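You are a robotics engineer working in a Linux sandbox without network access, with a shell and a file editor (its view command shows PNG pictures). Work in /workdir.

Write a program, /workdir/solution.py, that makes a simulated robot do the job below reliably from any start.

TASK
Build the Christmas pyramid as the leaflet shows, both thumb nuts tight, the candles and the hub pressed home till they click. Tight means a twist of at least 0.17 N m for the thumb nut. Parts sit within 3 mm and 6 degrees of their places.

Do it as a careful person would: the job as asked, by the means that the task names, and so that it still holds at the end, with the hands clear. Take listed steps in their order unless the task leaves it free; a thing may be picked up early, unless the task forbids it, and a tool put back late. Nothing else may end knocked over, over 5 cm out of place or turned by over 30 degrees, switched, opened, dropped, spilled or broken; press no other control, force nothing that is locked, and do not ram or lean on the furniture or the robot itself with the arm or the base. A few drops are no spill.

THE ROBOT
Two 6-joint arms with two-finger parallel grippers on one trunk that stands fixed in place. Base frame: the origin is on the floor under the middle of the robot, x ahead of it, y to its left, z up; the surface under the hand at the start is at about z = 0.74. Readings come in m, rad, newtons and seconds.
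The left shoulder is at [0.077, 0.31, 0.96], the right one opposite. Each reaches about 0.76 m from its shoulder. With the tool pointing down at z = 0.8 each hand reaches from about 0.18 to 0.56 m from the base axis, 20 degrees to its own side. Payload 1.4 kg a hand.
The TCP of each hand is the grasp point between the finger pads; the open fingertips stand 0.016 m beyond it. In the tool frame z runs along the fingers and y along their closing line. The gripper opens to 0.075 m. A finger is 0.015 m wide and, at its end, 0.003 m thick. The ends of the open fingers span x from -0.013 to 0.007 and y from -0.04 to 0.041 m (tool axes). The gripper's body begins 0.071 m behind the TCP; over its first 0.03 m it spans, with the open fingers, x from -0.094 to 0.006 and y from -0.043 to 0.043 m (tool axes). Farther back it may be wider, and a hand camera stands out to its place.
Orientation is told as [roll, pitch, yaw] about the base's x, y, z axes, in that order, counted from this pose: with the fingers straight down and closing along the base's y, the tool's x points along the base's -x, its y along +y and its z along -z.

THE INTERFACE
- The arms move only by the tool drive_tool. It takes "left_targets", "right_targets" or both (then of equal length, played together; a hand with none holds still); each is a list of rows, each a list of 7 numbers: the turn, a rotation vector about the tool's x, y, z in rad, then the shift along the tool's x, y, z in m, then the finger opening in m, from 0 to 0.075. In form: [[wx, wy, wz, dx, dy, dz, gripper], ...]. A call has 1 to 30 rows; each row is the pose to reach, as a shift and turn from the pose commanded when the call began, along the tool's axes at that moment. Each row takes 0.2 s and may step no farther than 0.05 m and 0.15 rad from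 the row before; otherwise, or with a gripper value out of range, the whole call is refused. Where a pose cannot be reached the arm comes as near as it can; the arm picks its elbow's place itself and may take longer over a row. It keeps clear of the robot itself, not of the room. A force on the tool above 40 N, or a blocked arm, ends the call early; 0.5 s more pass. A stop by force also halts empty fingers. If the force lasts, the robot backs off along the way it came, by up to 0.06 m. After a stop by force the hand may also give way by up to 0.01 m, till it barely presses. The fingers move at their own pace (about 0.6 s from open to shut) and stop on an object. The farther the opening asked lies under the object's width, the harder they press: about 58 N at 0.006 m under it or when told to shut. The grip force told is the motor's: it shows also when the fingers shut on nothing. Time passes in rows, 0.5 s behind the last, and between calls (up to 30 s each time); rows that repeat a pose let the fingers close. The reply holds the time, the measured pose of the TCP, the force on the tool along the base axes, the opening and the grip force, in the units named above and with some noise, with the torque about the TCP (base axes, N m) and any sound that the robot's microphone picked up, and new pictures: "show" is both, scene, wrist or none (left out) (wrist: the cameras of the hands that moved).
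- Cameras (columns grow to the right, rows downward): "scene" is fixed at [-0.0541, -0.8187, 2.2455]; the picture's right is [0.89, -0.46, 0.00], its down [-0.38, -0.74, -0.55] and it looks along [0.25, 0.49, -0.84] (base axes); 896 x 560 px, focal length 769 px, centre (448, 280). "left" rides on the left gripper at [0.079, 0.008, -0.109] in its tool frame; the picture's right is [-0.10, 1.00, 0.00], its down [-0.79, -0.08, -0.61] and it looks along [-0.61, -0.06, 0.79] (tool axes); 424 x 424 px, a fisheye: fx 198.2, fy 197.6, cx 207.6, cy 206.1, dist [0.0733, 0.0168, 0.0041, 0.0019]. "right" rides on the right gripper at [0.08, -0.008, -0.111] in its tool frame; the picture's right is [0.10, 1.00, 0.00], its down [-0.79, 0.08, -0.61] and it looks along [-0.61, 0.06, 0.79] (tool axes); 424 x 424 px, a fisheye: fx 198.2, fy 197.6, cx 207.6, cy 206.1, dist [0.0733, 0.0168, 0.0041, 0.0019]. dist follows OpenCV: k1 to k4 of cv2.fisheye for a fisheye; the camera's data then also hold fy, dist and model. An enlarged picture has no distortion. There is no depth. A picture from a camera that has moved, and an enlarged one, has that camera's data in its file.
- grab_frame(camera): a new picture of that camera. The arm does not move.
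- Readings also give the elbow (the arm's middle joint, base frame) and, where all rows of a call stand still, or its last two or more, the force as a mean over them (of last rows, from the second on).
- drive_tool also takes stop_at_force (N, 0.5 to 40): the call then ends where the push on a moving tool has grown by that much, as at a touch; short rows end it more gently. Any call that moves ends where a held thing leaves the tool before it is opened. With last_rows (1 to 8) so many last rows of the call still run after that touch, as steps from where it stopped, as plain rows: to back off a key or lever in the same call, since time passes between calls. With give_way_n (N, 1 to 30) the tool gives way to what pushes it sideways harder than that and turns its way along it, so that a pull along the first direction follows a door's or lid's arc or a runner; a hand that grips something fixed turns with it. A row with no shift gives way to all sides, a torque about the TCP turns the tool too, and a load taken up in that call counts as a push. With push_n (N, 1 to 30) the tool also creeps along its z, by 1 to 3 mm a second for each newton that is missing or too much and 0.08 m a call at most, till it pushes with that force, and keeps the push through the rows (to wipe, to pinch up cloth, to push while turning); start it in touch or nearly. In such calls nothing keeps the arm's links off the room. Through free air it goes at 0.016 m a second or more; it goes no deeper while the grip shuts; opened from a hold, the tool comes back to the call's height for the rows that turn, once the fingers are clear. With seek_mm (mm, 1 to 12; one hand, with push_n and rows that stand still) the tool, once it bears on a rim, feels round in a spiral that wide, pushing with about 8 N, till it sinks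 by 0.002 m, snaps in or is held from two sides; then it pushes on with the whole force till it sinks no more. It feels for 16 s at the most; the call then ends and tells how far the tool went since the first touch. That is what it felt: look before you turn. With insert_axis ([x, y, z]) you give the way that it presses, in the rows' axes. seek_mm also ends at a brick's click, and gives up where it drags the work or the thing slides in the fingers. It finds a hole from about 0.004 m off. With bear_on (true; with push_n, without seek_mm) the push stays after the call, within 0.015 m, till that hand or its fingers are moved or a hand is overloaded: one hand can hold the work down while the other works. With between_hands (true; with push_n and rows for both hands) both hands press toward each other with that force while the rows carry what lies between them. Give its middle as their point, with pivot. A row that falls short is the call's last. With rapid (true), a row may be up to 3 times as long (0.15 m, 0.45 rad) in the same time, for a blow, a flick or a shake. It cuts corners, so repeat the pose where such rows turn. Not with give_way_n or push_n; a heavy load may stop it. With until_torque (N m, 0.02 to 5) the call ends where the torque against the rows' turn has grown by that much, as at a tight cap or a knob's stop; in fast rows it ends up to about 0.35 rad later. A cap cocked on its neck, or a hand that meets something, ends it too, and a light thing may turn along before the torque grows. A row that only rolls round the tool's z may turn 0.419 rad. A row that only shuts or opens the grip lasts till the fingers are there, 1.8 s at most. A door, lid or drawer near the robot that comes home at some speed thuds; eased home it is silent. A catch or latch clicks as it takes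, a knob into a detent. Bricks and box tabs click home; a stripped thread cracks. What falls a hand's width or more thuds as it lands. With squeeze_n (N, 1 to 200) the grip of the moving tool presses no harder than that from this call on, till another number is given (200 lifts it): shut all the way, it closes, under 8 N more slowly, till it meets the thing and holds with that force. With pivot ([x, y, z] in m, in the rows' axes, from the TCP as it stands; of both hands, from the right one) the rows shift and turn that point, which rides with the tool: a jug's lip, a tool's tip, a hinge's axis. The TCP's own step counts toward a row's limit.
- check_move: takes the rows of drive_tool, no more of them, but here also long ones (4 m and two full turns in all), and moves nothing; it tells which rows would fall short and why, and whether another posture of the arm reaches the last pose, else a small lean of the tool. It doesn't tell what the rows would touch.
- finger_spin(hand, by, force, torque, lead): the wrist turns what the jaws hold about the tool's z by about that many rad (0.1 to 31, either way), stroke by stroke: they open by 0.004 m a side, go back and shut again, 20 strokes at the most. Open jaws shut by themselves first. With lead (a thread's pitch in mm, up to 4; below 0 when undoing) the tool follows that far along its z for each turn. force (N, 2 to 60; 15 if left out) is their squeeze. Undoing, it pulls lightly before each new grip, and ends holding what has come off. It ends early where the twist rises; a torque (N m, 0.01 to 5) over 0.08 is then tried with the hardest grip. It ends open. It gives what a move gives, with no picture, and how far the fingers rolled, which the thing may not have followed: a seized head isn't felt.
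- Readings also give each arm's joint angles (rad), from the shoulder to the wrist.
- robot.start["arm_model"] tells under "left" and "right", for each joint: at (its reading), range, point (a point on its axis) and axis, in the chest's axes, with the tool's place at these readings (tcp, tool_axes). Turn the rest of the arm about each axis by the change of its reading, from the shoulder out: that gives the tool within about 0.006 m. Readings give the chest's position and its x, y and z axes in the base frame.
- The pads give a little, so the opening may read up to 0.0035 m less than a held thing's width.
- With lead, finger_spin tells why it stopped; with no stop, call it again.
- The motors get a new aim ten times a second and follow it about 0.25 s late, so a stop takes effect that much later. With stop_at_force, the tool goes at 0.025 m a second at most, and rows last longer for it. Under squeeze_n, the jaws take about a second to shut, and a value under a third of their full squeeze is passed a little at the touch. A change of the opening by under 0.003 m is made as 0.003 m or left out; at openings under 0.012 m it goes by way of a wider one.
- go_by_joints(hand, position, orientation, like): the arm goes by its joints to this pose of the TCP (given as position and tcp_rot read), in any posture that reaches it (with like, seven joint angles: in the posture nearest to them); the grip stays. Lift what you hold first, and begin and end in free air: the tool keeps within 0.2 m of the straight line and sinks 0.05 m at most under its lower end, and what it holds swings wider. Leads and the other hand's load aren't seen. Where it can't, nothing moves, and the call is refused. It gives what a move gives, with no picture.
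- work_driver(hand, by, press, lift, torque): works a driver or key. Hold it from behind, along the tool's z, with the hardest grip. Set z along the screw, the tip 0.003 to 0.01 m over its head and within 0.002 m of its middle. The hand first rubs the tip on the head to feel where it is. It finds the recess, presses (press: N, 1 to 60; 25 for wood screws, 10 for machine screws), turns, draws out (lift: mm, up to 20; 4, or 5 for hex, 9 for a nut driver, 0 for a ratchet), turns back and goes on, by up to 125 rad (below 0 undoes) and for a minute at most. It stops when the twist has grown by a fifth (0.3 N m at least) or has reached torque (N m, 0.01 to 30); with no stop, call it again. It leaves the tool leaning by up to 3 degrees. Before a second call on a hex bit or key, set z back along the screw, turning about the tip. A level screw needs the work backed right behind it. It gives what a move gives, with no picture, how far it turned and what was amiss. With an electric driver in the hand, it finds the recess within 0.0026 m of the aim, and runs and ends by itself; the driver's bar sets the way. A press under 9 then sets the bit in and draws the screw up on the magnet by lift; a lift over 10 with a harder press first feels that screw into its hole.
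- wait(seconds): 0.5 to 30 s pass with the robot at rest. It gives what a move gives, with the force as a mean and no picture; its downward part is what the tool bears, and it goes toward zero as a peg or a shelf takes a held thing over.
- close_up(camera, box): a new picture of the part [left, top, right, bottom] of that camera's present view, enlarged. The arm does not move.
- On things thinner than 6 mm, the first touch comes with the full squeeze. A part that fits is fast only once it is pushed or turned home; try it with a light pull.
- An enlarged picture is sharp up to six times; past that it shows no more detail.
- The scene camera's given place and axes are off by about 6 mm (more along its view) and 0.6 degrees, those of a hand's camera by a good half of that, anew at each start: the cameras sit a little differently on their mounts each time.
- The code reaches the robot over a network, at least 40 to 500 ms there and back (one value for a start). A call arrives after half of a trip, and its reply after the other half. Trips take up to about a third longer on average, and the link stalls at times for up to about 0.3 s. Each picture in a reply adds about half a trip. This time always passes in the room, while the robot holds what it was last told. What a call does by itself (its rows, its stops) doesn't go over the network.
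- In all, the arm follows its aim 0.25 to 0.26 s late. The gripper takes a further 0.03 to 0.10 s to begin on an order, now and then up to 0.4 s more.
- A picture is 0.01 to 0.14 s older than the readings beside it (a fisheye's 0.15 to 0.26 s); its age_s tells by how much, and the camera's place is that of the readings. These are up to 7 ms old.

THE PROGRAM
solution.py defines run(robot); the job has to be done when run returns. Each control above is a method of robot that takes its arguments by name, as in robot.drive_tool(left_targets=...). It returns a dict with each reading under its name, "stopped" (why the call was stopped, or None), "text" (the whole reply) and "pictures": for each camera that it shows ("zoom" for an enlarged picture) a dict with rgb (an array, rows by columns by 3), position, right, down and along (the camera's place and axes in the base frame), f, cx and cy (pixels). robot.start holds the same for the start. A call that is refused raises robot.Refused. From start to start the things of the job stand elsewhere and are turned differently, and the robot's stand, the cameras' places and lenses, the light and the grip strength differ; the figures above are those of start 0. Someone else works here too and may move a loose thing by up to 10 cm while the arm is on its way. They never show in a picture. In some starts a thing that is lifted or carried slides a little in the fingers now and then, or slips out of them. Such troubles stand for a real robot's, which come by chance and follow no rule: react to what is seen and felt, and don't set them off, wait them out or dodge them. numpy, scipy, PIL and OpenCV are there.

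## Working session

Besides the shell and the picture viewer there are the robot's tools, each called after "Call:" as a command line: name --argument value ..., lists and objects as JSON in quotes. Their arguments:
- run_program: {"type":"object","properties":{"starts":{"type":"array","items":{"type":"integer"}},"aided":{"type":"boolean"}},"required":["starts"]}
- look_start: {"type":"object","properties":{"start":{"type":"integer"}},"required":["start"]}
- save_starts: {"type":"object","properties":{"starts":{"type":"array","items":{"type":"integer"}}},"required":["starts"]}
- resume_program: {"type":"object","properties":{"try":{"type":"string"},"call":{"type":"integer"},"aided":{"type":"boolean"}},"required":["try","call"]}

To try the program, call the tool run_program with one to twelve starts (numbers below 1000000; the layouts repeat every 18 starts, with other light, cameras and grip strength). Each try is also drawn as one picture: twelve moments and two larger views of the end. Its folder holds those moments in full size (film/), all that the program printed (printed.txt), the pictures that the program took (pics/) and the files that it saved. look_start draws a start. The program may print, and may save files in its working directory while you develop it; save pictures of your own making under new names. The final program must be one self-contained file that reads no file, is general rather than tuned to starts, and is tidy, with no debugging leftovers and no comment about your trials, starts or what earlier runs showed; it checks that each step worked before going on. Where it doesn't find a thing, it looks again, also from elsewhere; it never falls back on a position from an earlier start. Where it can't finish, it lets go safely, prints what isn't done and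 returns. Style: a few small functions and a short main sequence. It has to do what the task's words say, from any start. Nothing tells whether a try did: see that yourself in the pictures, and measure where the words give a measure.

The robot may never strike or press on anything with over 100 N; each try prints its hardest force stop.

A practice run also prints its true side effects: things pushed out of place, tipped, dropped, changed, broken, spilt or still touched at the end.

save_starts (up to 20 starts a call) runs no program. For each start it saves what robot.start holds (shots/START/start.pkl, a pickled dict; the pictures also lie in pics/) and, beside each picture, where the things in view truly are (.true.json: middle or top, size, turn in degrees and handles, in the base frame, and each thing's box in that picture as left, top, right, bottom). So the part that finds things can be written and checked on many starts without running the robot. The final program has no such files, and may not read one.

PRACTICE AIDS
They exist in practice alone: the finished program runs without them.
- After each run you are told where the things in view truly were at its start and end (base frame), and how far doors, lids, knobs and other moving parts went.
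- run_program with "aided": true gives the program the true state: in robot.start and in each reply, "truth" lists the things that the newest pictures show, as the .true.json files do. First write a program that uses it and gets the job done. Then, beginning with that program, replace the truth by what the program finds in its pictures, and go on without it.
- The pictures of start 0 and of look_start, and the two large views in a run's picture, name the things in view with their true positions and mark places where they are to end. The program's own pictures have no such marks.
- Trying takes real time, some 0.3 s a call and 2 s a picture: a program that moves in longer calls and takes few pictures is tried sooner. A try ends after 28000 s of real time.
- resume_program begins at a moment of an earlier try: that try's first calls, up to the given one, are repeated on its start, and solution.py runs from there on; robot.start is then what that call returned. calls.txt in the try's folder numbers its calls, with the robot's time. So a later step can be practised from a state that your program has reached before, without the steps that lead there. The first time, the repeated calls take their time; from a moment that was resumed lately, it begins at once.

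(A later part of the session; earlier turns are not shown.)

```bash
cd /workdir/dev; cat p07_world.py p09_plan.py
```

```text
# ---------------------------------------------------------------- the world

KIT = dict(base=1, board=2, leaflet=1, turntable=1, hub=1, column=2, bar=1, nut=2, vane=6, candle=2)
GOOD_FIT = 0.55

# Where the left hand looks from, the right one opposite: x, y, z, and roll, pitch, yaw in degrees.
SURVEY = np.array([[0.30, 0.27, 0.99, 0, 0, 0], [0.38, 0.22, 0.98, 0, -5, 65], [0.44, 0.26, 0.99, 0, -12, 0],
                   [0.50, 0.26, 0.98, 10, -12, -75], [0.39, 0.08, 0.98, 0, -12, -20], [0.33, 0.25, 0.98, 0, 0, -70]])
TILES = None, [78, 56, 208, 186], [208, 56, 338, 186]


class World:
    def __init__(self, robot):
        self.robot, self.belief = robot, Belief()
        self.arms = self.left, self.right = [Arm(robot, self.belief, name) for name in ('left', 'right')]
        self.left.twin, self.right.twin = self.right, self.left
        self.parts = [Part(self.belief, kind) for kind, count in KIT.items() for _ in range(count)]
        self.base, self.rim = self.all('base')[0], None
        self.table, *self.eyes = [Body(self.belief, np.eye(4), np.zeros(6)) for _ in range(1 + 2 * len(SURVEY))]

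    def all(self, kind):
        return [part for part in self.parts if part.kind == kind]

    def missing(self, kind):
        return [part for part in self.all(kind) if not part.known]

    def known(self):
        return [part for part in self.parts if part.known]

    def solids(self, view):
        """All that may hide things in a view; in an older view the hand has been masked out instead."""
        hands = self.left.solids() + self.right.solids() if view.camera.parent else []
        return [part.solid for part in self.known()] + hands

    def nearer_arm(self, part):
        return self.left if part.middle[1] > self.base.middle[1] else self.right

    def inside(self, points):
        """How far points lie inside the table's edge."""
        return -(points[..., :2] @ self.rim[:, :2].T + self.rim[:, 2]).max(-1)

    def floor(self, points):
        """The height of the table or the board under each point."""
        over = [(np.abs(apply(inv(board.pose), points)[:, :2]) < (0.14, 0.105)).all(1) for board in self.all('board')]
        return np.where(np.any(over, axis=0), BOARD_TOP, TABLE)

    def track(self, view, part):
        """Fits a part as if it had stayed and, where that is poor, as if it had moved; keeps a good fit."""
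        fit, cov = Fit(self, part, view), self.belief.cov.copy()
        for scale, good in ((1, 0.8), (3, GOOD_FIT)):
            if part.kind != 'finger' and fit.share < good and fit.expected > 20:
                kept, self.belief.cov = self.belief.cov, cov.copy()
                part.unsettle(scale)
                loose = Fit(self, part, view)
                if loose.share > max(fit.share + 0.08, GOOD_FIT + 0.03 * scale) and loose.count > 0.6 * fit.expected:
                    fit = loose
                    DEV['fits'].append(f'MOVED{scale}')  #DEV
                else:
                    self.belief.cov = kept
        dev_fit(self, fit)  #DEV
        if fit.share > GOOD_FIT:
            fit.keep()
        return fit.share > GOOD_FIT

    def see(self, view, parts):
        """Fits parts to a view, one after the other; tells which of them were found there."""
        found = [part for part in parts if self.track(view, part)]
        dev_views(self, view, parts, found)  #DEV
        return found


class Room:
    """What one arm must keep clear of, as things stand now."""

    def __init__(self, world, arm, other_poses=None, but=None):
        self.arm, self.floor, self.skins, other = arm, world.floor, {}, arm.twin
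        clouds = [part.cloud for part in world.known() if part not in (arm.held, but)]
        clouds += [other.obstacle(pose) for pose in ([other.pose] if other_poses is None else other_poses)]
        self.tree = cKDTree(np.vstack(clouds), balanced_tree=False)
        self.load = apply(arm.held.local, arm.held.shape.cloud[::3]) if arm.held else None

    def distances(self, points):
        nearest = self.tree.query(points, distance_upper_bound=0.025)[0]
        return np.min([nearest, points[:, 2] - self.floor(points) + MM, points[:, 0] - 0.11], axis=0).clip(None, 0.025)

    def gap(self, pose, opening, loaded=False, care=1):
        """The arm's least distance from things beyond a margin, which grows away from the fingertips."""
        if opening not in self.skins:
            skin = self.arm.skin(opening)
            self.skins[opening] = skin, np.clip(0.07 * norm(skin * (1, 0, 1) - 0.016 * Z, axis=1) + 2 * MM, 0, 0.011)
        skin, margin = self.skins[opening]
        gaps = [self.distances(apply(pose, skin)) - care * margin,
                self.tree.query(self.arm.balls(self.arm.solve(pose)), distance_upper_bound=0.08)[0] - 0.05]
        if loaded and self.load is not None:
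            gaps.append(self.distances(apply(pose, self.load)) - 3 * MM)
        return min(gap.min() for gap in gaps)

    def passable(self, corners, opening, end_gaps):
        """Whether a way by the joints is free; more room is asked for away from its ends."""
        corners = np.array(corners)
        way = np.vstack([np.linspace(a, b, int(np.abs(b - a) @ (25, 25, 20, 14, 12, 7)) + 3)[1:]
                         for a, b in zip(corners, corners[1:])])[:-1]
        for joints in way[RANDOM.permutation(len(way))]:
            wanted = min(0.012, *(gap - MM + 0.02 * norm(joints - end) for gap, end in zip(end_gaps, corners[[0, -1]])))
            if self.gap(self.arm.pose_at(joints), opening, True) < wanted:
                return False
        return True


def travel(world, arm, pose, opening=None, rest=1):
    """Takes the hand to a pose by a free way, with its fingers going to an opening."""
    if not arm.sure:
        arm.pin_aim()
    room, start, end = Room(world, arm), arm.joints, arm.solve(pose)
    opening = arm.opening if opening is None else opening
    widest = max(arm.width, opening)
    end_gaps = [min(room.gap(at, widest, True), 4 * MM) for at in (arm.pose, pose)]
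    for attempt in range(80):
        lift = np.array([0, -0.25, -0.6, 0.5, 0, 0]) * 0.12 * min(attempt, 6)
        stray = RANDOM.standard_normal((2, 6)) * min(0.012 * max(attempt - 6, 0), 0.4)
        vias = np.clip([start, end] + lift + stray, JOINT_LOW + 0.12, JOINT_HIGH - 0.12)
        corners = [*vias, end] if attempt else [end]
        if room.passable([start, *corners], widest, end_gaps):
            break
    else:
        raise Trouble(f'the {arm.name} hand has no free way')
    dev_log('travel', arm.name, attempt, np.array(end_gaps) * 1000)  #DEV
    arm.opening = opening
    arm.sweep(corners, rest=rest)


def park(world, arm):
    pose = tool_pose((0.26, 0.42 * arm.side, 0.99), yaw=0.5 * arm.side)
    if norm(arm.pose[:3, 3] - pose[:3, 3]) > 0.03:
        travel(world, arm, pose)


# ---------------------------------------------------------------- grasps

SPINS = [turn(Z * k * pi / 12) for k in range(24)]
FLIPS = [np.eye(4), turn(Z * pi), turn(X * pi), turn(Y * pi)]
SYMMETRIES = dict(base=FLIPS[:1], turntable=SPINS, candle=SPINS, nut=SPINS, hub=SPINS, vane=FLIPS[:1], bar=FLIPS,
                  column=[flip @ spin for flip in FLIPS[::2] for spin in SPINS])

# Where each part may be pinched: x and z on it, how far the fingertips pass that point, its width there, a cost.
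PINCHES = dict(base=[(62, 25, 5, 22, 0), (-62, 25, 5, 22, 0)],
               turntable=[(0, 82, 14, 6, 0), (0, 122, 9, 6, 0.5)],
               candle=[(0, 38, 11, 11.8, 0), (0, 38, 3.5, 11.8, 0.3), (0, 12, 3.5, 11.8, 1)],
               column=[(0, 36, 11, 20, 0), (0, 36, 6, 20, 0.2), (0, 0, 6, 18, 0.6)],
               bar=[(0, 0, 2.5, 24, 0), (0, 0, 1, 24, 0.2), (31, 0, 2.5, 24, 0.4), (50, 0, 2, 24, 0.8)],
               nut=[(0, 13, 5, 24.6, 0), (0, 13, 2.5, 24.6, 0.4)],
               hub=[(0, 29, 9, 14, 0), (0, 32, 8, 14, 0.15), (0, 35, 5, 14, 0.4), (0, 9, 5, 54, 0.7)],
               vane=[(8, 9, 5.5, 8.8, 0), (8, 11, 3.5, 8.8, 0.3), (8, 13, 2.5, 8.8, 0.7), (24, 10, 3.5, 8.8, 1),
                     (24, 5, 3, 8.8, 1), (8, 5, 3, 8.8, 1.2), (0, -7, 3.5, 5.8, 1)])
CLEAR = dict(base=30, turntable=76, candle=48, column=34, bar=60, nut=34, hub=42, vane=36)


class Grasp:
    """A pose of the tool in a part's frame."""

    def __init__(self, kind, pose, width, depth, cost):
        self.kind, self.pose, self.width, self.depth, self.cost = kind, pose, width, depth, cost
        self.clear = CLEAR[kind] * MM
        self.wide, self.ajar = round(width + 0.011, 4), round(width + 0.008, 4)

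    def turned(self, symmetry):
        return Grasp(self.kind, symmetry @ self.pose, self.width, self.depth, self.cost)


@cache
def grasps(kind):
    """All pinches of a part in which nothing but the pads touches it, the best first."""
    found, yaws = [], dict(vane=(0, 180), base=range(0, 360, 30), bar=(0, 180)).get(kind, (0,))
    hand = np.vstack([finger_shape(1).done().cloud, palm_shape(1).done().cloud])
    tree = cKDTree(hand)
    for (x, z, depth, width, cost), pitch, yaw in product(PINCHES[kind], radians(range(-180, 180, 15)), radians(yaws)):
        pose = tool_pose((x * MM, 0, z * MM), 0, pitch, yaw) @ shift((depth - 16) * MM * Z)
        cloud = apply(inv(pose), SHAPES[kind].cloud)
        cloud[:, 1] = np.abs(cloud[:, 1]) - width * MM / 2
        beside = cloud[(cloud[:, 1] > MM) | (cloud[:, 2] < -0.055)]
        if not len(beside) or tree.query(beside, distance_upper_bound=0.01)[0].min() > 2.5 * MM:
            found.append(Grasp(kind, pose, width * MM, depth * MM, cost + min(abs(pitch), 1.2)))
    return sorted(found, key=lambda grasp: grasp.cost)


def rough_grasps(part):
    """Level pinches of a nut whichever way it lies, for it is nearly a ball."""
    return [Grasp('nut', inv(part.pose) @ backed(tool_pose(part.middle, 0, pitch, yaw), 0.012), 0.026, 0.004, 9)
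            for pitch, yaw in product(radians((-35, -45)), radians(range(-60, 61, 20))) if part.kind == 'nut']


def backed(pose, distance):
    return pose @ shift(-distance * Z)


def raised(pose, height):
    return shift(height * Z) @ pose


def easiest(room, poses, opening, clear, rise):
    """Of some tool poses, the cost and number of the best one that the hand can back away from and rise from."""
    poses = np.array(poses)
    ways = np.array([poses, raised(poses, rise), backed(poses, 0.015), backed(poses, clear)])
    costs = np.max([room.arm.awkwardness(way) for way in ways], axis=0)
    costs[(poses[:, 2, :3] @ room.arm.skin(opening)[::5].T).min(1) + poses[:, 2, 3] < TABLE - MM] = np.inf
    for care, k in product((1, 0.4), np.argsort(costs)[:np.isfinite(costs).sum()]):
        if all(room.gap(pose, opening, care=care) > 0 for pose in ways[:, k]):
            return costs[k] + 1.3 * (1 - care), k
    return np.inf, None


def pick_cost(room, part, grasp):
    """The cost of taking a part from where it lies, and the grasp turned as suits best."""
    turned = [grasp.turned(symmetry) for symmetry in SYMMETRIES[part.kind]]
    cost, k = easiest(room, [part.pose @ option.pose for option in turned], grasp.wide, grasp.clear, 0.03)
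    return cost, turned[k or 0]


def put_cost(room, step, grasp):
    """The cost of putting a part held so in a seat, and its best pose there on the host."""
    goals = step.goals()
    cost, k = easiest(room, step.host.pose @ goals @ grasp.pose, grasp.ajar, grasp.clear, step.rise)
    return cost + grasp.cost, goals[k or 0]


def hand_sweep(arm, grasp):
    """Points that the hand passes as it opens and backs away, in the part's frame."""
    return np.vstack([apply(backed(grasp.pose, distance), arm.skin(opening))
                      for distance, opening in ((0, grasp.width), (0, grasp.wide), (0.012, grasp.wide))])


def relays(giver, held, takers):
    """Those of the other hand's grasps, each with a cost, that leave the giver's fingers room."""
    tree = cKDTree(hand_sweep(giver, held))
    for cost, grasp in takers:
        sweep = hand_sweep(giver.twin, grasp)[::3]
        margin = np.minimum(3 * MM + 0.1 * norm(sweep - grasp.pose[:3, 3], axis=1), 0.015)
        for symmetry in SYMMETRIES[grasp.kind][::2 if len(SYMMETRIES[grasp.kind]) > 4 else 1]:
            if (tree.query(apply(symmetry, sweep), distance_upper_bound=0.016)[0] > margin).all():
                yield cost, grasp.turned(symmetry)


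def rated_grasps(world, arm, part, step):
    """All of an arm's grasps by how well they serve to put a part in its seat."""
    room = Room(world, arm, [], part)
    costs = [min(put_cost(room, step, grasp)[0], 10 + grasp.cost) for grasp in grasps(part.kind)]
    return sorted(zip(costs, grasps(part.kind)), key=first)


def plan_pick(world, part, step):
    """The arm and grasp for a part: one that also serves to put it in its seat, else one to hand it over with."""
    best, others = (np.inf, None, None), []
    for arm in world.nearer_arm(part), world.nearer_arm(part).twin:
        room, without = Room(world, arm, []), Room(world, arm, [], part)
        for grasp in grasps(part.kind) + rough_grasps(part):
            if grasp.cost < best[0]:
                cost, turned = pick_cost(room, part, grasp)
                if cost + grasp.cost < best[0]:
                    others.append((cost + 0.5 * grasp.cost, arm, turned))
                    best = min(best, (cost + put_cost(without, step, turned)[0], arm, turned), key=first)
    if best[0] > 9 and others:
        takers = {arm: rated_grasps(world, arm.twin, part, step) for arm in {option[1] for option in others}}
        best = min([best] + [(cost + next(relays(arm, grasp, takers[arm]), [20])[0], arm, grasp)
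                             for cost, arm, grasp in sorted(others, key=first)[:24]], key=first)
        DEV['relay'] = True  #DEV
    if best[1] is None:
        raise Trouble(f'no hand can take the {part.kind} where it lies')
    dev_log('plan', part.kind, best[1].name, '%.2f' % best[0], dev_fmt(best[2].pose), DEV.pop('relay', ''))  #DEV
    return best[1:]


def meeting_pose(world, giver, grasp):
    """Where the giver may hold its part so that the other hand can take it with a grasp."""
    places = RANDOM.uniform((0.3, -0.2, TABLE + 0.1), (0.5, 0.2, TABLE + 0.33), (30000, 3))
    poses = frames(Rotation.random(len(places), RANDOM).as_rotvec(), places)
    gives, takes = poses @ inv(giver.held.local), poses @ grasp.pose
    costs = 2 * places[:, 2] + sum(np.maximum(arm.awkwardness(tools), arm.awkwardness(backed(tools, grasp.clear)))
                                   for arm, tools in ((giver, gives), (giver.twin, takes)))
    room = Room(world, giver, [])
    for k in np.argsort(costs)[:min(np.isfinite(costs).sum(), 150)]:
        if all(room.gap(backed(gives[k], distance), grasp.wide, True) > 0.008 for distance in (0, grasp.clear)):
            beside = Room(world, giver.twin, [gives[k]], giver.held)
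            if beside.gap(takes[k], grasp.wide) > 0 and beside.gap(backed(takes[k], grasp.clear), grasp.wide) > 0.008:
                dev_log('meeting', '%.2f' % costs[k], places[k], giver.solve(gives[k]), giver.twin.solve(takes[k]))  #DEV
                return gives[k]
```

```bash
cd /workdir/dev; cat p08_finder.py; cat devtools.py
```

```text
# ---------------------------------------------------------------- finding things

FLAT = 'board', 'leaflet', 'base'
TELLING = dict(board=PINE, leaflet=PAPER, base=BEECH, turntable=FIR, hub=RED, column=RED, bar=WALNUT, nut=GOLD,
               candle=FLAME, vane=BEECH)
DOUBTS = dict(board=spread((0.03, 0.03, 4), (15, 15, 0.2)), base=spread((0.03, 0.03, 6), (8, 8, 0.1)),
              leaflet=spread((0.03, 1, 3), (10, 10, 0.2)), hub=spread((4, 4, 7), 2), vane=spread((8, 3, 3), 2),
              nut=spread(10, 2))


def find_fingers(world, arm):
    """Learns how the camera sits on the hand, and its colour cast."""
    for opening in (0.075, 0.02):
        arm.grip(opening)
        tips = np.vstack([apply(finger.pose, [0.016 * Z, -0.02 * Z]) for finger in arm.fingers])
        view = arm.shoot()
        view.white = arm.white = table_tone(view.rgb)
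        world.see(view, arm.fingers)
        world.see(arm.shoot(tips), arm.fingers)


def render(view, solids):
    """For every fourth pixel each way: the point that it shows, that point's material, and whether it is the table."""
    eye, grid = view.camera.pose, view.pixels()[2::4, 2::4] - 0.5
    rays = view.rays(grid.reshape(-1, 2)) @ eye[:3, :3].T
    reach, material, number = cast(solids, eye[:3, 3], rays)
    layers = eye[:3, 3] + reach[:, None] * rays, material, number < 0
    return [layer.reshape(grid.shape[:2] + layer.shape[1:]) for layer in layers]


def widened(mask, scale):
    return cv2.dilate(mask.astype('u1').repeat(scale, 0).repeat(scale, 1), np.ones((scale + 1, scale + 1))) > 0


def station(arm, eye, boxes):
    """Some views from where the hand is. The camera's pose stays in the filter as an eye, to be improved later."""
    eye.put(np.eye(4), np.zeros(6), arm.camera)
    eye.attach(None)
    views = [View(arm.picture(box), eye, arm.white) for box in boxes]
    for view in views:
        view.free &= ~widened(~render(view, arm.solids())[2], 4)
    return views


def survey(world, stray):
    """Pictures from all round, place by place."""
    stations = []
    for arm in world.arms:
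        for place in SURVEY + stray * RANDOM.uniform(-1, 1, 6) * (0.02, 0.04, 0, 6, 6, 12):
            place = place * (1, arm.side, 1, arm.side, 1, arm.side)
            travel(world, arm, tool_pose(place[:3], *radians(place[3:])), 0.02, rest=2)
            stations.append(station(arm, world.eyes[len(stations)], TILES))
        park(world, arm)
    return stations


def table_rim(views):
    """The lines that bound the table top."""
    cells, votes = np.mgrid[0.1:1:0.005, -0.8:0.8:0.005, TABLE:1].reshape(3, -1).T, 0
    for view in views:
        row, column = view.index(view.project(apply(inv(view.camera.pose), cells)))
        votes += view.free[row, column] * (view.likenesses[TABLETOP, row // 2, column // 2].astype('f4') - 0.3)
    return ConvexHull(cells[votes > 0.8, :2]).equations


class Clue:
    """How much better each of some materials would explain each pixel of a view than the known things do."""

    def __init__(self, world, view, kind, materials):
        self.view, self.eye, like = view, view.camera.pose, view.likenesses.astype('f4')
        points, paint, is_table = render(view, [part.solid for part in world.known()])
        explained = np.max([like[known] * widened(paint == known, 2) for known in np.unique(paint)], axis=0)
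        explained = np.maximum(explained, like[PINE] * (kind == 'base'))
        usable = view.free[::2, ::2] & ~widened((is_table & (world.inside(points) < 0)) | (paint == PAPER), 2)
        self.reach = norm(points - self.eye[:3, 3], axis=-1).astype('f4').repeat(2, 0).repeat(2, 1).ravel() + 2 * MM
        self.gains = (usable * np.log((like[materials] + 0.03) / (explained + 0.03))).reshape(len(materials), -1)

    def gain(self, local, layers):
        row, column = self.view.index(self.view.project(local))
        cell = row // 2 * (self.view.size[0] // 2) + column // 2
        return self.gains.ravel()[cell + layers * len(self.reach)] * (norm(local, axis=-1) < self.reach[cell])

    def suspects(self, layer, heights):
        """Points at some heights on rays through pixels that speak for a material."""
        gains = np.maximum(self.gains[layer], 0) ** 2 + 1e-9
        pixels = self.view.pixels()[::2, ::2].reshape(-1, 2)[RANDOM.choice(len(gains), len(heights), p=gains / gains.sum())]
        rays = self.view.rays(pixels + 0.5) @ self.eye[:3, :3].T
        return self.eye[:3, 3] + rays * ((heights - self.eye[2, 3]) / rays[:, 2])[:, None]


def frames(turns, shifts):
    poses = np.tile(np.eye(4), (len(turns), 1, 1))
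    poses[:, :3, :3], poses[:, :3, 3] = Rotation.from_rotvec(turns).as_matrix(), shifts
    return poses


def sharpness(view, points):
    """How well a view shows some points: its pixels to a millimetre there, less for each point that is out of it."""
    local = apply(inv(view.camera.pose), points)
    return view.holds(view.project(local)).mean() ** 2 * view.focal[0] * MM / norm(local.mean(0))


def telling_points(kind):
    return SHAPES[kind].cloud[SHAPES[kind].skin[:, 6] == TELLING[kind]]


class Search:
    """Looks for things of one kind, by the tones of their faces in all pictures."""

    def __init__(self, world, stations, kind):
        self.world, self.kind, self.shape, self.flat = world, kind, SHAPES[kind], kind in FLAT
        materials, layers = np.unique(self.shape.skin[:, 6].astype(int), return_inverse=True)
        self.skin, self.layer = np.c_[self.shape.skin[:, :6], layers], list(materials).index(TELLING[kind])
        self.telling = telling_points(kind)
        self.stations = [[Clue(world, view, kind, materials) for view in views[:1 if self.flat else 3]]
                         for views in stations]

    def places(self):
        """Points that several pictures show in the thing's most telling material, the surest first."""
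        top = self.telling[:, 2].max() if self.flat else 0.07
        clues = [clue for station in self.stations for clue in station]
        points = np.vstack([clue.suspects(self.layer, TABLE + RANDOM.uniform(0, top, 1000)) for clue in clues])
        known = [part.cloud for part in self.world.known() if part.kind != 'board'] + [0 * Z]
        beside = cKDTree(np.vstack(known)).query(points, distance_upper_bound=4 * MM)[0]
        points = points[(self.world.inside(points) > 0) & (beside == np.inf)]
        votes = sum(clue.gain(apply(inv(clue.eye), points).astype('f4'), self.layer) for clue in clues)
        points = points[np.argsort(-votes)[:(votes > 0).sum()]]
        while len(points):
            yield points[0]
            points = points[norm(points - points[0], axis=1) > max(0.5 * self.shape.radius, 0.02)]

    def scores(self, poses, clues, count):
        skin = self.skin[RANDOM.permutation(len(self.skin))[:count]]
        points, normals, total = np.c_[skin[:, :3], np.ones(len(skin))].T.astype('f4'), skin[:, 3:6].T.astype('f4'), 0
        for clue in clues:
            seen = (inv(clue.eye) @ poses).astype('f4')[:, :3]
            local = (seen.swapaxes(0, 1).reshape(-1, 4) @ points).reshape(3, len(poses), -1).transpose(1, 2, 0)
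            facing = -np.einsum('pij,pi->pj', seen[..., :3], unit(seen[..., 3])).astype('f4') @ normals
            total += (clue.gain(local, skin[:, 6].astype(int)) * np.maximum(facing, 0)).mean(1)
        return total - 100 * np.maximum(TABLE - (poses[:, 2] @ points).min(1) - 2 * MM, 0)

    def unlike(self, poses, count):
        """The first few poses that differ in attitude."""
        chosen, symmetries = [], np.array(SYMMETRIES.get(self.kind, FLIPS[:2]))[:, :3, :3]
        while len(poses) and len(chosen) < count:
            chosen.append(poses[0])
            poses = poses[np.einsum('pij,sij->ps', poses[:, :3, :3], poses[0, :3, :3] @ symmetries).max(1) < 2.5]
        return np.array(chosen)

    def poses_at(self, place):
        """Some good poses that cover a point: many tries, of which the best are varied ever less."""
        ball = place + 0.6 * self.shape.radius * BALL
        clues = [max(station, key=lambda clue: sharpness(clue.view, ball)) for station in self.stations]
        clues = sorted(clues, key=lambda clue: -sharpness(clue.view, ball))[:6]
        count, pivot = 1000, shift(self.telling.mean(0))
        tilts = (RANDOM.random((count, 1)) < 0.7 * (not self.flat)) * Rotation.random(count, RANDOM).as_rotvec()
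        poses = (frames(np.outer(RANDOM.uniform(-pi, pi, count), Z), place)
                 @ frames(tilts, 0) @ frames(0 * tilts, -RANDOM.choice(self.telling, count)))
        levers = np.array([norm(np.cross(self.shape.cloud - pivot[:3, 3], axis), axis=1).mean() for axis in (X, Y, Z)])
        flips, count = Rotation.create_group('O').as_rotvec(), 300
        for stage, size in enumerate(np.geomspace(0.12 * self.shape.radius + MM, 0.6 * MM, 14)):
            if self.flat:
                poses[:, 2, 3] = TABLE
            scores = self.scores(poses, clues, 60 + 15 * stage)
            best = self.unlike(poses[np.argsort(-scores)], max(14 - stage, 4))
            turns = np.clip(RANDOM.normal(0, size, (count, 3)) / levers, -0.6, 0.6)
            flipped = RANDOM.random(count) < 0.2 * (stage < 9)
            turns[flipped] += RANDOM.choice(flips, flipped.sum())
            changes = frames(turns * (Z if self.flat else 1), RANDOM.normal(0, size, (count, 3)))
            poses = np.vstack([best, RANDOM.choice(best, count) @ pivot @ changes @ inv(pivot)])
        DEV['scores'] = self.scores(best, clues, 400)  #DEV
        if self.kind == 'hub':
            return [best[0] @ spin for spin in SPINS[:4]]
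        return [pose @ FLIPS[int(self.kind == 'base' and pose[0, 0] < 0)] for pose in best]


def confirm(world, views, part):
    """Fits a part in the pictures that show it, the best first, and tells how well its outline matches them."""
    cloud = part.cloud[::20]
    rated = sorted([(sharpness(view, cloud), k) for k, view in enumerate(views)], reverse=True)
    shares, counts = [0], [20]
    for rating, k in rated[:99 if part.kind in FLAT else 8]:
        if rating > 0.08:
            fit = Fit(world, part, views[k])
            if fit.share > GOOD_FIT + 0.05:
                fit.keep()
            shares.append(fit.share)
            counts.append(fit.expected * views[k].focal[0] / 200)
    DEV['shares'] = np.array(shares[1:])  #DEV
    return np.average(shares, weights=counts)


def try_pose(world, views, part, pose, doubt, keep=False):
    """How well the pictures bear out that a part lies near a pose, and the pose that they give."""
    estimates, cov = world.belief.estimates(), world.belief.cov.copy()
    part.put(pose, np.zeros(6))
    part.loosen(doubt, pose @ shift(part.shape.middle * (part.kind not in FLAT)))
    part.known = True
    result = confirm(world, views, part), part.pose
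    part.known = keep
    if not keep:
        world.belief.step(estimates, np.zeros(len(cov)))
        world.belief.cov = cov
    return result


def levelled(kind, pose):
    """The pose made upright, about the telling part and without turning the x axis aside."""
    pivot = shift(telling_points(kind).mean(0))
    return frame(rotation(Z * bearing(pose[:, 0])), (pose @ pivot)[:3, 3]) @ inv(pivot)


def best_match(world, views, part, poses):
    """The match, pose and doubt of the guess that the edges bear out best; an upright one gets a start."""
    def tried(pose, level):
        doubt = DOUBTS.get(part.kind, spread(5, 2)) * np.where(level, (0.05, 0.05, 1, 1, 1, 1), 1)
        for _ in range(2):
            match, pose = try_pose(world, views, part, pose, doubt)
            if match < 0.5:
                break
        DEV['tried'].append('%.2f/%.0f' % (match, degrees(np.arccos(pose[2, 2].clip(-1, 1)))))  #DEV
        return match + 0.025 * level, pose, doubt

    DEV['tried'] = []  #DEV
    guesses = sorted([tried(pose, False) for pose in poses], key=first, reverse=True)
    guesses += [tried(levelled(part.kind, guess[1]), True) for guess in guesses[:2] if part.kind not in FLAT]
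    return max(guesses, key=first)


def accept(world, views, part, match, pose, doubt):
    part.forget()
    if match > 0.62:
        try_pose(world, views, part, pose, doubt, keep=True)
    if part.known and part.kind in ('bar', 'nut', 'hub', 'vane'):
        points = part.cloud[part.shape.cloud[:, 2] > -5.5 * MM * (part.kind == 'bar') - 0.5 * MM]
        sunk = world.floor(points) - points[:, 2]
        part.local = shift(sunk[sunk < 5 * MM].max(initial=0) * Z) @ part.local
    dev_log('ACCEPT', part.known, part.kind, '%.2f' % match, part.middle * 1000, part.pose[:3, 2], *DEV['tried'])  #DEV


def find(world, stations, kind):
    """Tries likely places for the missing parts of a kind; a fair match counts only if no good one turns up."""
    def is_new(point):
        return not any(part.known and part.surrounds(point) for part in world.all(kind))

    def take(guess):
        if world.missing(kind) and is_new(apply(guess[1], search.telling.mean(0))):
            accept(world, views, world.missing(kind)[0], *guess)

    search, views, fair = Search(world, stations, kind), sum(stations, []), []
    for place in islice(filter(is_new, search.places()), 2 * len(world.missing(kind)) + 6):
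        fair.append(best_match(world, views, world.missing(kind)[0], search.poses_at(place)))
        dev_log('place', kind, place * 1000, DEV['scores'], *DEV['tried'])  #DEV
        if fair[-1][0] > 0.72:
            take(fair.pop())
        if not world.missing(kind):
            return
    for guess in sorted(fair, key=first, reverse=True):
        take(guess)


def recheck(world, views, part, at_work):
    """Looks whether a part is still where it was. What earlier steps have built in is only measured anew."""
    if part.parent:
        part.unsettle()
        match = confirm(world, views, part)
        dev_log('recheck', part.kind, '%.2f' % match, DEV['shares'])  #DEV
        if match < 0.5 and part.kind == at_work:
            part.forget()
    else:
        fitted = part.fitted
        match, pose, doubt = best_match(world, views, part, [part.pose])
        accept(world, views, part, match - 0.05 * (part.kind not in FLAT), pose, doubt)
        part.fitted = fitted


def take_stock(world, at_work=None):
    """Looks all round for every thing, and again from other places if some are missing."""
    for _ in range(2):
        stations = survey(world, world.rim is not None)
        for kind in KIT:
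            for part in world.all(kind):
                if part.known:
                    recheck(world, sum(stations, []), part, at_work)
            if world.missing(kind):
                if kind in FLAT:
                    world.rim = table_rim([views[0] for views in stations])
                find(world, stations, kind)
        if all(part.known for part in world.parts):
            return


# ======== dev tools
import pickle,time,json
np.set_printoptions(precision=2,suppress=True,linewidth=170)
KIND={'pyramid base':'base','turntable':'turntable','column':'column','battery candle':'candle','cross bar':'bar','thumb nut':'nut','vane hub':'hub','vane':'vane'}
def dev_truth(s):
    T={}
    for c in['scene','left','right']:
        for t in json.load(open(f'/workdir/shots/{s%18}/pics/000_{c}.true.json'))['things']: T[(t['name'],tuple(t['centre']))]=t
    return list(T.values())
def dev_poses(s):
    T=dev_truth(s);out=[]
    for t in T:
        if t['tilt']==0 and t['name'] in KIND:
            k=KIND[t['name']];R=rotation(Z*radians(t['yaw']+30*(k=='turntable')+90*(k=='base')));P=frame(R,t['centre']-R@SHAPES[k].middle)
            if k=='vane': P[2,3]=.756
            out.append((k,P))
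    col=sorted([t for t in T if t['name']=='column'],key=lambda t:t['centre'][0]);R=rotation(Z*radians(col[0]['yaw']+90))
    out.append(('board',frame(R,np.r_[col[0]['centre'][:2],.74]-R@[.042,-.06,0])))
    V=[t for t in T if t['name']=='vane'];yaws=[t['yaw'] for t in V];y=max(yaws,key=yaws.count);R=rotation(Z*radians(y+90))
    P=np.array([t['centre'] for t in V if t['yaw']==y])@R;out.append(('board',frame(R,R@np.array([P[:,0].max()-.030,P[:,1].min()+.051,.74]))))
    return out
def dev_draw(view,solids,shown=None,z=1):
    im=cv2.resize(view.rgb,None,fx=z,fy=z,interpolation=cv2.INTER_CUBIC).copy()
    for sh,p in (solids if shown is None else shown):
        for u in Outline(view,sh,p,solids).pixels: cv2.circle(im,tuple(int(v) for v in np.round(((u+.5)*z-.5)*16)),13,(0,0,255),-1,cv2.LINE_AA,4)
    return im[...,::-1]
def dev_fmt(p):
    t=twist_of(p);return '(%.1f %.1f %.1f mm | %.1f %.1f %.1f deg)'%(*t[3:]*1000,*degrees(t[:3]))
DEV=dict(t=0,n=0,fits=[],f=None,call=0)
def dev_log(*a):
    if DEV['f'] is None: DEV['f']=open('dev.log','w')
    print('%.0f'%DEV['t'],*a,file=DEV['f'],flush=True)
def dev_call(arm,poses,options,r):
    DEV['t']=r['t'];P=tool_pose(r[arm.name+'_position'],*r[arm.name+'_tcp_rot'])
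    extra=[l for l in r['text'].split('\n') if not l.startswith(('t:','left_','right_','chest','left joints','right joints'))]
    DEV.get('quiet') or dev_log('  drive',arm.name[0],len(poses),{k:(np.round(v,2).tolist()) for k,v in options.items()} or '','at',P[:3,3]*1000,'aim-at',(poses[-1]-P)[:3,3]*1000,'F',r[arm.name+'_force'],'w %.1f'%(r[arm.name+'_gripper_width']*1000),r[arm.name+'_gripper_force'],*(['OTHER',np.array(r[o+'_position'])*1000,r[o+'_force']] if DEV.get('both') and (o:='left' if arm.name=='right' else 'right') else []),r['stopped'] or '',*extra)
def dev_fit(w,f):
    if f.count:
        cam=f.outline.view.camera
        old=f.part.pose,cam.pose;w.belief.step(f.before,f.change);now=f.part.pose,cam.pose;w.belief.step(f.before,0*f.change)
        d=inv(inv(old[1])@old[0])@inv(now[1])@now[0]
        DEV['fits'].append('%s %.2f/%d s%.1f d%.1f/%.1f'%(f.part.kind[:4],f.share,f.count,f.surprise,norm(d[:3,3])*1000,degrees(norm(rotvec(d)))))
def dev_views(w,view,parts,found):
    S=w.solids(view);DEV['n']+=1
    cv2.imwrite('v%03d.jpg'%DEV['n'],dev_draw(view,S,[p.solid for p in parts]),[1,88]);dev_log('see v%03d'%DEV['n'],' | '.join(DEV['fits']));DEV['fits']=[]
    with open('views.pkl','ab') as f:
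        pickle.dump(dict(n=DEV['n'],png=cv2.imencode('.png',view.rgb)[1],focal=view.focal,centre=view.centre,bend=view.bend,white=view.white,cam=view.camera.pose,
            parts=[(p.kind,p.pose,p in found) for p in w.known()],hands=[(a.side,a.pose,[g.pose for g in a.fingers]) for a in w.arms]),f)
def dev_start(): return int(os.getcwd().split('start')[-1].split('_')[0])
def dev_seed(w,s):
    for k,P in dev_poses(s):
        p=[p for p in w.all(k) if not p.known][0];p.known=True
        p.put(P,spread((.02,.02,1) if k in('board','base') else (.7,.7,1),(1,1,.1 if k in('board','base') else .5)))
class Counter:
    def __init__(s,robot): s.robot=robot;s.start=robot.start;s.Refused=robot.Refused
    def __getattr__(s,k):
        if k.startswith('__'): raise AttributeError(k)
        f=getattr(s.robot,k)
        def g(**a):
            r=f(**a);DEV['call']+=1
            if 'truth' in r and r['truth']: DEV['truth']=r['truth']
            return r
        return g
def dev_save(w,tag=''):
    import copy
    rb=w.robot;w.robot=w.left.robot=w.right.robot=None
    sh=[(p,p.shape) for p in w.parts]
    for p,_ in sh: p.shape=None
    def enc(o): return (type(o).__name__,id(o))
    import io
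    class P(pickle.Pickler):
        def reducer_override(s,o):
            if isinstance(o,type) and globals().get(o.__name__) is o and o.__module__==__name__: return (eval,("__import__('builtins').DEVG[%r]"%o.__name__,))
            return NotImplemented
    P(open('w%04d.pkl'%DEV['call'],'wb')).dump((w,DEV['call'],DEV['n']))
    for p,s in sh: p.shape=s
    w.robot=w.left.robot=w.right.robot=rb;dev_log('SAVED call',DEV['call'],tag)
def dev_load(path,robot):
    import builtins;builtins.DEVG=globals()
    w,DEV['call'],DEV['n']=pickle.load(open(path,'rb'))
    for p in w.parts: p.shape=SHAPES[p.kind]
    w.robot=w.left.robot=w.right.robot=robot;w.left.twin,w.right.twin=w.right,w.left;w.left.clicked=w.right.clicked=False;return w
```

```bash
cd /workdir/dev; cat p04_filter.py p03_parts.py; cd ../runs; for s in 36 37 38 39 42 43 44 45 49 50 52 53; do echo "== $s"; grep -E "TROUBLE|SAVED" 033_start$s/dev.log | cut -c1-150 | awk '{printf "%s; ", $0} END {print ""}' | sed 's/SAVED call //g'; done
```

```text
# ---------------------------------------------------------------- the filter

class Belief:
    """The joint covariance of all bodies' small errors."""

    def __init__(self):
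        self.cov, self.bodies = np.zeros((0, 0)), []

    def add(self, body, doubt):
        self.cov = block_diag(self.cov, np.diag(np.square(doubt)))
        self.bodies.append(body)
        return slice(len(self.cov) - len(doubt), len(self.cov))

    def estimates(self):
        return [body.local for body in self.bodies]

    def step(self, estimates, change):
        for body, local in zip(self.bodies, estimates):
            body.local = body.stepped(local, change[body.slot])

    def absorb(self, estimates, link, information, pull):
        """Takes in a measurement of link @ errors that is given by its normal equations."""
        shared = self.cov @ link.T
        gain = shared @ inv(np.eye(len(link)) + information @ link @ shared)
        self.step(estimates, gain @ pull)
        self.cov -= gain @ information @ shared.T
        self.cov = (self.cov + self.cov.T) / 2


class Body:
    """Something with an uncertain pose in the frame of its parent, or of the room."""

    def __init__(self, belief, local, doubt, parent=None):
        self.belief, self.local, self.parent = belief, local, parent
        self.slot = belief.add(self, doubt)

    @property
    def pose(self):
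        return self.parent.pose @ self.local if self.parent else self.local

    def stepped(self, local, change):
        return local @ frame(rotation(change[:3]), change[3:])

    def twist(self):
        """How each error in the belief moves this body."""
        twist = self.parent.twist() if self.parent else np.zeros((6, len(self.belief.cov)))
        twist[:, self.slot] += adjoint(self.pose)
        return twist

    def link(self, other):
        """How each error moves this body against another one, in its own axes."""
        return adjoint(inv(self.pose)) @ (self.twist() - (other.twist() if other else 0))

    def loosen(self, doubt, about=None):
        axes = np.eye(6) if about is None else adjoint(inv(self.pose) @ about)
        self.belief.cov[self.slot, self.slot] += axes @ np.diag(np.square(doubt)) @ axes.T

    def fade(self, share):
        self.belief.cov[self.slot] *= share
        self.belief.cov[:, self.slot] *= share

    def put(self, local, doubt, parent=None):
        self.local, self.parent = local, parent
        self.fade(0)
        self.loosen(doubt)

    def attach(self, parent):
        change = np.eye(len(self.belief.cov))
        change[self.slot] = self.link(parent)
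        self.belief.cov = change @ self.belief.cov @ change.T
        self.local, self.parent = inv(parent.pose) @ self.pose if parent else self.pose, parent

    def tie(self, pose, doubt, other=None):
        """Takes in that the body is at this pose, as far as the doubt in its own axes allows."""
        weight = np.diag(doubt ** -2.0)
        self.belief.absorb(self.belief.estimates(), self.link(other), weight, weight @ twist_of(inv(self.pose) @ pose))


class Part(Body):
    def __init__(self, belief, kind, shape=None):
        super().__init__(belief, np.eye(4), np.zeros(6))
        self.kind, self.shape, self.known, self.fitted = kind, shape or SHAPES[kind], False, False
        self.slack, self.turned = kind == 'nut', 0

    @property
    def middle(self):
        return apply(self.pose, self.shape.middle)

    @property
    def cloud(self):
        return apply(self.pose, self.shape.cloud)

    def surrounds(self, point):
        offset = apply(inv(self.pose), point) - self.shape.middle
        return (np.abs(offset) < np.ptp(self.shape.cloud, axis=0) / 2 + 4 * MM).all()

    def forget(self):
        self.put(self.pose, np.zeros(6))
        self.known = self.fitted = False

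    def unsettle(self, scale=1):
        """Allows for the ways in which the part may have moved unseen."""
        if self.kind in ('base', 'board', 'leaflet') and not self.parent:
            self.loosen(scale * spread((0.1, 0.1, 5), (5, 5, 0.1)))
        elif self.fitted:
            self.loosen(spread((1, 1, 12 * scale if self.kind == 'turntable' else 1), (0.3, 0.3, 1)))
            self.parent.unsettle(scale)
        elif self.parent:
            self.loosen(scale * spread((2, 7, 2), (3, 0.7, 4)), self.parent.pose)
        else:
            self.loosen(scale * spread(5, (4, 4, 2)), shift(self.middle))

    @property
    def solid(self):
        return self.shape, self.pose


def base_shape():
    shape = Shape().lathe([(77.65, 0), (77.7, 12.7), (75.6, 15.5)], BEECH, sides=48)
    shape.lathe([(12, 15.5), (11, 28)], GOLD).hole(circle(3.15, 28, sides=16), Z, GOLD)
    for at in (-62, 62):
        shape.lathe([(2.93, 15.5), (2.93, 122.1), (1.7, 124)], STEEL, (0, at), 24)
        shape.lathe([(8.5, 15.5), (11.05, 28.8)], GOLD, (at, 0)).hole(circle(6.15, 28.8, (at, 0), 24), Z, GOLD)
    return shape


def turntable_shape():
    shape = Shape().lathe([(1.5, 0), (2.95, 1.9), (2.95, 132.1), (1.5, 134)], STEEL, sides=24)
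    for at in circle(29, sides=3):
        shape.lathe([(11.1, 21.1), (5.1, 33.4), (8.55, 33.4), (2.8, 44.3), (6, 44.3), (0.5, 56.2)], FIR, at, 16)
    return shape.lathe([(43.6, 10.5), (43.6, 15)], SNOW, sides=48, creases=(1,))


def column_shape():
    half = [(9.2, -43), (9.9, -42.2), (9.9, -30), (7.8, -25.9), (9.4, -21), (7.4, -15.4)]
    shape = Shape().lathe(half + [(8.3, 0)] + [(r, -z) for r, z in half[::-1]], RED)
    return shape.hole(circle(3.6, 43, sides=16), Z, RED).hole(circle(3.6, -43, sides=16), -Z, RED)


def candle_shape():
    return Shape(1).lathe([(5.9, 0), (5.9, 50)], WAX).lathe([(1.6, 50), (3.25, 54.4), (0.6, 64)], FLAME)


def bar_shape():
    corners = np.array([(1, 1), (-1, 1), (-1, -1), (1, -1)]) * (69.7, 5.75)
    outline = np.vstack([circle(6.15, 0, at, 32)[np.arange(8 * k, 8 * k + 9) % 32] for k, at in enumerate(corners)])
    shape = Shape().loft([outline - 5 * Z, outline + 5 * Z], WALNUT)
    for x, face in product((-62, 0, 62), (-1, 1)):
        shape.hole(circle(3.7, 5 * face, (x, 0), 16), face * Z, WALNUT)
    return shape


def nut_shape():
    shape = Shape(1, 2).lathe([(8, 0), (8.2, 3.2), (12.3, 7.2), (12.3, 18.8), (6, 25)], GOLD, creases=(0, 4))
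    return shape.hole(circle(3, sides=16), -Z, GOLD)


def hub_shape():
    shape = Shape(1).lathe([(27, 0), (27, 16.3), (26, 17.4)], RED, sides=48)
    for k in range(6):
        shape.hole(apply(turn(Z * k * pi / 3), rectangle(15.9, 22.2, -3.15, 3.15, 17.4)), Z, RED)
    shape.lathe([(6.5, 17.4), (6.7, 35), (7.8, 40.4), (1, 49.5)], GOLD)
    return shape.hole(circle(3, sides=16), -Z, RED)


def vane_shape():
    shape = Shape(1.5, 2).box(-5, 36.8, -4.4, 4.4, 0, 16, BEECH, creases=(1,))
    shape.loft([rectangle(-w, w, -w, w, z) for w, z in ((2, -11), (2.9, -10), (2.9, 0))], BEECH)
    blade = [(32.9, -7), (78.9, -20), (88.9, -14), (88.9, 14), (78.9, 20), (32.9, 7)]
    pitch = frame(rotation(X * pi / 6), 12 * Z)
    return shape.loft([apply(pitch, np.c_[blade, [z] * 6]) for z in (-1.5, 1.5)], PINE, DARK, creases=(0, 1))


def board_shape():
    return Shape(3, 4).box(-139.9, 139.9, -104.8, 104.8, 0, 16, PINE)


def leaflet_shape():
    shape = Shape(5, 7).box(0, 2, -213, 213, 0, 298, PAPER, turn(Y * radians(28)))
    return shape.box(0, 174, -213, 213, 0, 2, PAPER)


def finger_shape(side):
    """A finger in the tool's axes, with its pad at y = 0."""
    levels = [(-63, -91, 10, 2.8, 22), (-51, -91, 9.8, 2.8, 21.5), (-44, -65, 9.3, 2.1, 19), (-34, -47, 8.7, 1.3, 15),
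              (-18, -32, 7.7, 0, 9), (-2, -18, 6.9, 0, 5.2), (16, -5.5, 6, 0, 2.7)]
    return Shape(1, 4).loft([rectangle(x0, x1, *sorted((side * y0, side * y1)), z)
                             for z, x0, x1, y0, y1 in levels], BLACK)


def palm_shape(side):
    shape = Shape(9, 11).box(-98, 10, -43, 43, -89, -62, BLACK).box(-96, -76, -20, 20, -110, -89, BLACK)
    shape.lathe([(30, -200), (30, -89)], BLACK, (-44, 0), 16)
    return shape.box(-15, 76, 8 * side - 6, 8 * side + 6, -128, -116, BLACK)


def lens_shape(side):
    return Shape(9, 11).box(74, 100, 8 * side - 13, 8 * side + 13, -134, -108, BLACK)


SHAPES = {make.__name__[:-6]: make().done() for make in (
    base_shape, turntable_shape, column_shape, candle_shape, bar_shape, nut_shape, hub_shape, vane_shape,
    board_shape, leaflet_shape)}
== 36
90 66 stock; 137 76 base; 172 94 turntable; 210 116 candle; 249 138 candle; 280 158 column; 312 178 column; 366 211 bar; 412 232 nut; 716 405 nut; 773 432 nut; 1084 601 nut; 1124 623 hub; 1165 645 vane; 1222 677 vane; 1268 699 vane; 1352 742 vane; 1419 775 vane; 1504 821 vane; 
== 37
89 66 stock; 135 77 base; 176 97 turntable; 211 118 candle; 245 139 candle; 276 159 column; 308 179 column; 348 202 bar; 394 223 nut; 707 397 nut; 754 418 nut; 1048 TROUBLE the left hand was stopped: stopped in row 1 (right hand): the held thing left the tool; the commanded pose is now the measured one; 1101 612 hub; 1139 634 vane; 1198 659 vane; 1254 683 vane; 1336 725 vane; 1397 757 vane; 1478 TROUBLE the vane cannot be handed over; 1578 851 recovered; 1646 884 vane; 
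== 38
84 66 stock; 130 77 base; 168 97 turntable; 204 119 candle; 238 140 candle; 277 166 column; 308 186 column; 350 209 bar; 402 234 nut; 713 412 nut; 756 433 nut; 1032 596 nut; 1070 TROUBLE the right hand was stopped: stopped in row 14 (right hand): the arm was blocked; the commanded pose is now the measured one; 1161 673 recovered; 1200 695 hub; 1293 733 vane; 1364 767 vane; 1406 789 vane; 1486 831 vane; 1548 863 vane; 1624 905 vane; 
== 39
86 66 stock; 130 77 base; 164 95 turntable; 201 117 candle; 236 138 candle; 266 158 column; 297 178 column; 333 199 bar; 378 220 nut; 686 397 nut; 730 418 nut; 1001 TROUBLE the left hand was stopped: stopped in row 1 (right hand): the held thing left the tool; the commanded pose is now the measured one; 1057 603 hub; 1097 625 vane; 1155 657 vane; 1216 689 vane; 1276 721 vane; 1354 763 vane; 1414 795 vane; 
== 42
75 65 stock; 120 75 base; 153 93 turntable; 188 115 candle; 221 136 candle; 248 156 column; 279 178 column; 317 200 bar; 351 TROUBLE the nut is not seen where it should be; 424 261 recovered; 456 TROUBLE the nut is not seen where it should be; 541 331 recovered; 623 365 nut; 900 TROUBLE the right hand was stopped: stopped in row 1 (left hand): the held thing left the tool; the commanded pose is now the measured one; 982 594 recovered; 1027 617 nut; 1302 TROUBLE the left hand was stopped: stopped in row 1 (right hand): the held thing left the tool; the commanded pose is now the measured one; 1344 TROUBLE the right hand was stopped: stopped in row 11 (right hand): the arm was blocked; the commanded pose is now the measured one; 1432 869 recovered; 1466 890 hub; 1479 TROUBLE the right hand was stopped: out of reach; 1552 947 recovered; 1594 969 vane; 1648 1001 vane; 1744 TROUBLE the vane does not go in; 1901 1168 recovered; 1901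 TROUBLE a base is not found; 1975 1218 recovered; 2027 1243 vane; 2059 TROUBLE the right hand was stopped: out of reach; 2129 1310 recovered; 2188 1342 vane; 2216 TROUBLE the right hand was stopped: out of reach; 2360 1458 recovered; 2360 TROUBLE a base is not found; 2510 1558 recovered; 2510 TROUBLE a base is not found; 2664 1658 recovered; 2664 TROUBLE a base is not found; 2814 1758 recovered; 2814 TROUBLE a base is not found; 2962 1858 recovered; 2962 TROUBLE a base is not found; 3112 1958 recovered; 3112 TROUBLE a base is not found; 
== 43
84 66 stock; 132 77 base; 188 106 turntable; 229 128 candle; 266 150 candle; 295 170 column; 327 190 column; 379 219 bar; 431 242 nut; 721 TROUBLE the left hand was stopped: stopped in row 1 (right hand): the held thing left the tool; the commanded pose is now the measured one; 810 470 recovered; 824 TROUBLE the nut is not where it was; 898 525 recovered; 946 548 nut; 1252 723 nut; 1285 TROUBLE the right hand was stopped: stopped in row 11 (right hand): the arm was blocked; the commanded pose is now the measured one; 1374 799 recovered; 1410 820 hub; 1455 842 vane; 1513 874 vane; 1575 906 vane; 1649 946 vane; 1717 980 vane; 1766 1003 vane; 
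== 44
86 66 stock; 125 76 base; 166 96 turntable; 204 118 candle; 257 151 candle; 291 174 column; 316 TROUBLE the column is not seen where it should be; 405 246 recovered; 453 267 column; 494 289 bar; 537 310 nut; 820 474 nut; 870 497 nut; 1161 663 nut; 1200 685 hub; 1226 TROUBLE the left hand was stopped: out of reach; 1308 746 recovered; 1360 769 vane; 1403 791 vane; 1460 823 vane; 1512 850 vane; 1605 902 vane; 1643 TROUBLE the left hand was stopped: out of reach; 1726 965 recovered; 1756 TROUBLE the left hand was stopped: out of reach; 1840 1026 recovered; 1874 TROUBLE the left hand was stopped: out of reach; 1958 1088 recovered; 1991 TROUBLE the left hand was stopped: out of reach; 2075 1150 recovered; 2111 TROUBLE the left hand was stopped: out of reach; 2111 TROUBLE it found no way there; nothing moved; 2111 TROUBLE it found no way there; nothing moved; 2111 TROUBLE it found no way there; nothing moved; 2111 TROUBLE it found no way there; nothing moved; 2111 TROUBLE it found no way there; nothing moved; 
== 45
68 66 stock; 108 76 base; 138 94 turntable; 170 116 candle; 199 137 candle; 225 157 column; 251 TROUBLE the column does not sit in its place; 314 228 recovered; 346 248 column; 357 TROUBLE the bar is not seen where it should be; 421 306 recovered; 458 330 bar; 516 369 nut; 765 TROUBLE the right hand was stopped: stopped in row 1 (left hand): the held thing left the tool; the commanded pose is now the measured one; 842 588 recovered; 880 610 nut; 1131 TROUBLE the left hand was stopped: stopped in row 1 (right hand): the held thing left the tool; the commanded pose is now the measured one; 1186 809 hub; 1265 849 vane; 1310 872 vane; 1432 934 vane; 1486 959 vane; 1570 1011 vane; 1624 1043 vane; 
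== 49
82 66 stock; 130 76 base; 167 95 turntable; 193 TROUBLE the left hand was stopped: out of reach; 285 171 recovered; 327 193 candle; 361 214 candle; 389 234 column; 423 257 column; 461 280 bar; 512 302 nut; 808 TROUBLE the right hand was stopped: stopped in row 1 (left hand): the held thing left the tool; the commanded pose is now the measured one; 900 533 recovered; 940 553 nut; 1217 TROUBLE the left hand was stopped: stopped in row 1 (right hand): the held thing left the tool; the commanded pose is now the measured one; 1218 TROUBLE the left hand was stopped: stopped in row 1 (right hand): the held thing left the tool; the commanded pose is now the measured one; 1307 777 recovered; 1344 798 nut; 1387 821 hub; 1466 856 vane; 1554 TROUBLE the vane does not go in; 1639 964 recovered; 1666 TROUBLE the right hand was stopped: out of reach; 1742 1028 recovered; 1780 1050 vane; 1820 1072 vane; 1881 1097 vane; 1921 1119 vane; 1969 TROUBLE the left hand was stopped: out of reach; 2050 1190 recovered; 2080 TROUBLE the left hand was stopped: out of reach; 2240 1301 recovered; 2240 TROUBLE a base is not found; 2402 1401 recovered; 2441 TROUBLE the left hand was stopped: out of reach; 2523 1462 recovered; 2567 TROUBLE the left hand was stopped: out of reach; 2647 1523 recovered; 2702 TROUBLE the left hand was stopped: out of reach; 2782 1595 recovered; 2887 1642 vane; 
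== 50
84 66 stock; 125 76 base; 166 96 turntable; 209 121 candle; 246 143 candle; 276 163 column; 307 183 column; 347 205 bar; 391 226 nut; 676 TROUBLE the left hand was stopped: stopped in row 1 (right hand): the held thing left the tool; the commanded pose is now the measured one; 765 456 recovered; 844 491 nut; 1109 639 nut; 1142 TROUBLE the right hand was stopped: stopped in row 16 (right hand): the arm was blocked; the commanded pose is now the measured one; 1231 715 recovered; 1272 737 hub; 1326 763 vane; 1368 785 vane; 1427 817 vane; 1485 849 vane; 1561 891 vane; 1622 923 vane; 
== 52
75 65 stock; 116 76 base; 154 98 turntable; 199 126 candle; 236 150 candle; 264 170 column; 297 TROUBLE the column does not sit in its place; 368 244 recovered; 411 271 column; 450 293 bar; 492 314 nut; 772 TROUBLE the right hand was stopped: stopped in row 1 (left hand): the held thing left the tool; the commanded pose is now the measured one; 855 541 recovered; 899 562 nut; 1162 TROUBLE the left hand was stopped: stopped in row 1 (right hand): the held thing left the tool; the commanded pose is now the measured one; 1208 TROUBLE the right hand was stopped: stopped in row 11 (right hand): the arm was blocked; the commanded pose is now the measured one; 1221 TROUBLE the right hand was stopped: stopped in row 23 (right hand): the arm was blocked; the commanded pose is now the measured one; 1228 TROUBLE the right hand was stopped: stopped in row 10 (right hand): the arm was blocked; the commanded pose is now the measured one; 1235 TROUBLE the right hand was stopped: stopped in row 9 (right hand): the arm was blocked; the commanded pose is now the measured one; 1248 TROUBLE the right hand was stopped: stopped in row 28 (right hand): the arm was blocked; the commanded pose is now the measured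 one; 1255 TROUBLE the right hand was stopped: stopped in row 10 (right hand): the arm was blocked; the commanded pose is now the measured one; 
== 53
76 66 stock; 117 77 base; 155 97 turntable; 184 118 candle; 226 145 candle; 261 171 column; 297 197 column; 329 218 bar; 375 240 nut; 646 TROUBLE the right hand was stopped: stopped in row 1 (left hand): the held thing left the tool; the commanded pose is now the measured one; 729 461 recovered; 815 494 nut; 1090 TROUBLE the left hand was stopped: stopped in row 1 (right hand): the held thing left the tool; the commanded pose is now the measured one; 1115 TROUBLE the hub is not seen where it should be; 1284 776 recovered; 1284 TROUBLE a base is not found; 1470 876 recovered; 1470 TROUBLE a base is not found; 1654 976 recovered; 1654 TROUBLE a base is not found; 1840 1076 recovered; 1840 TROUBLE a base is not found; 2026 1176 recovered; 2026 TROUBLE a base is not found; 
```

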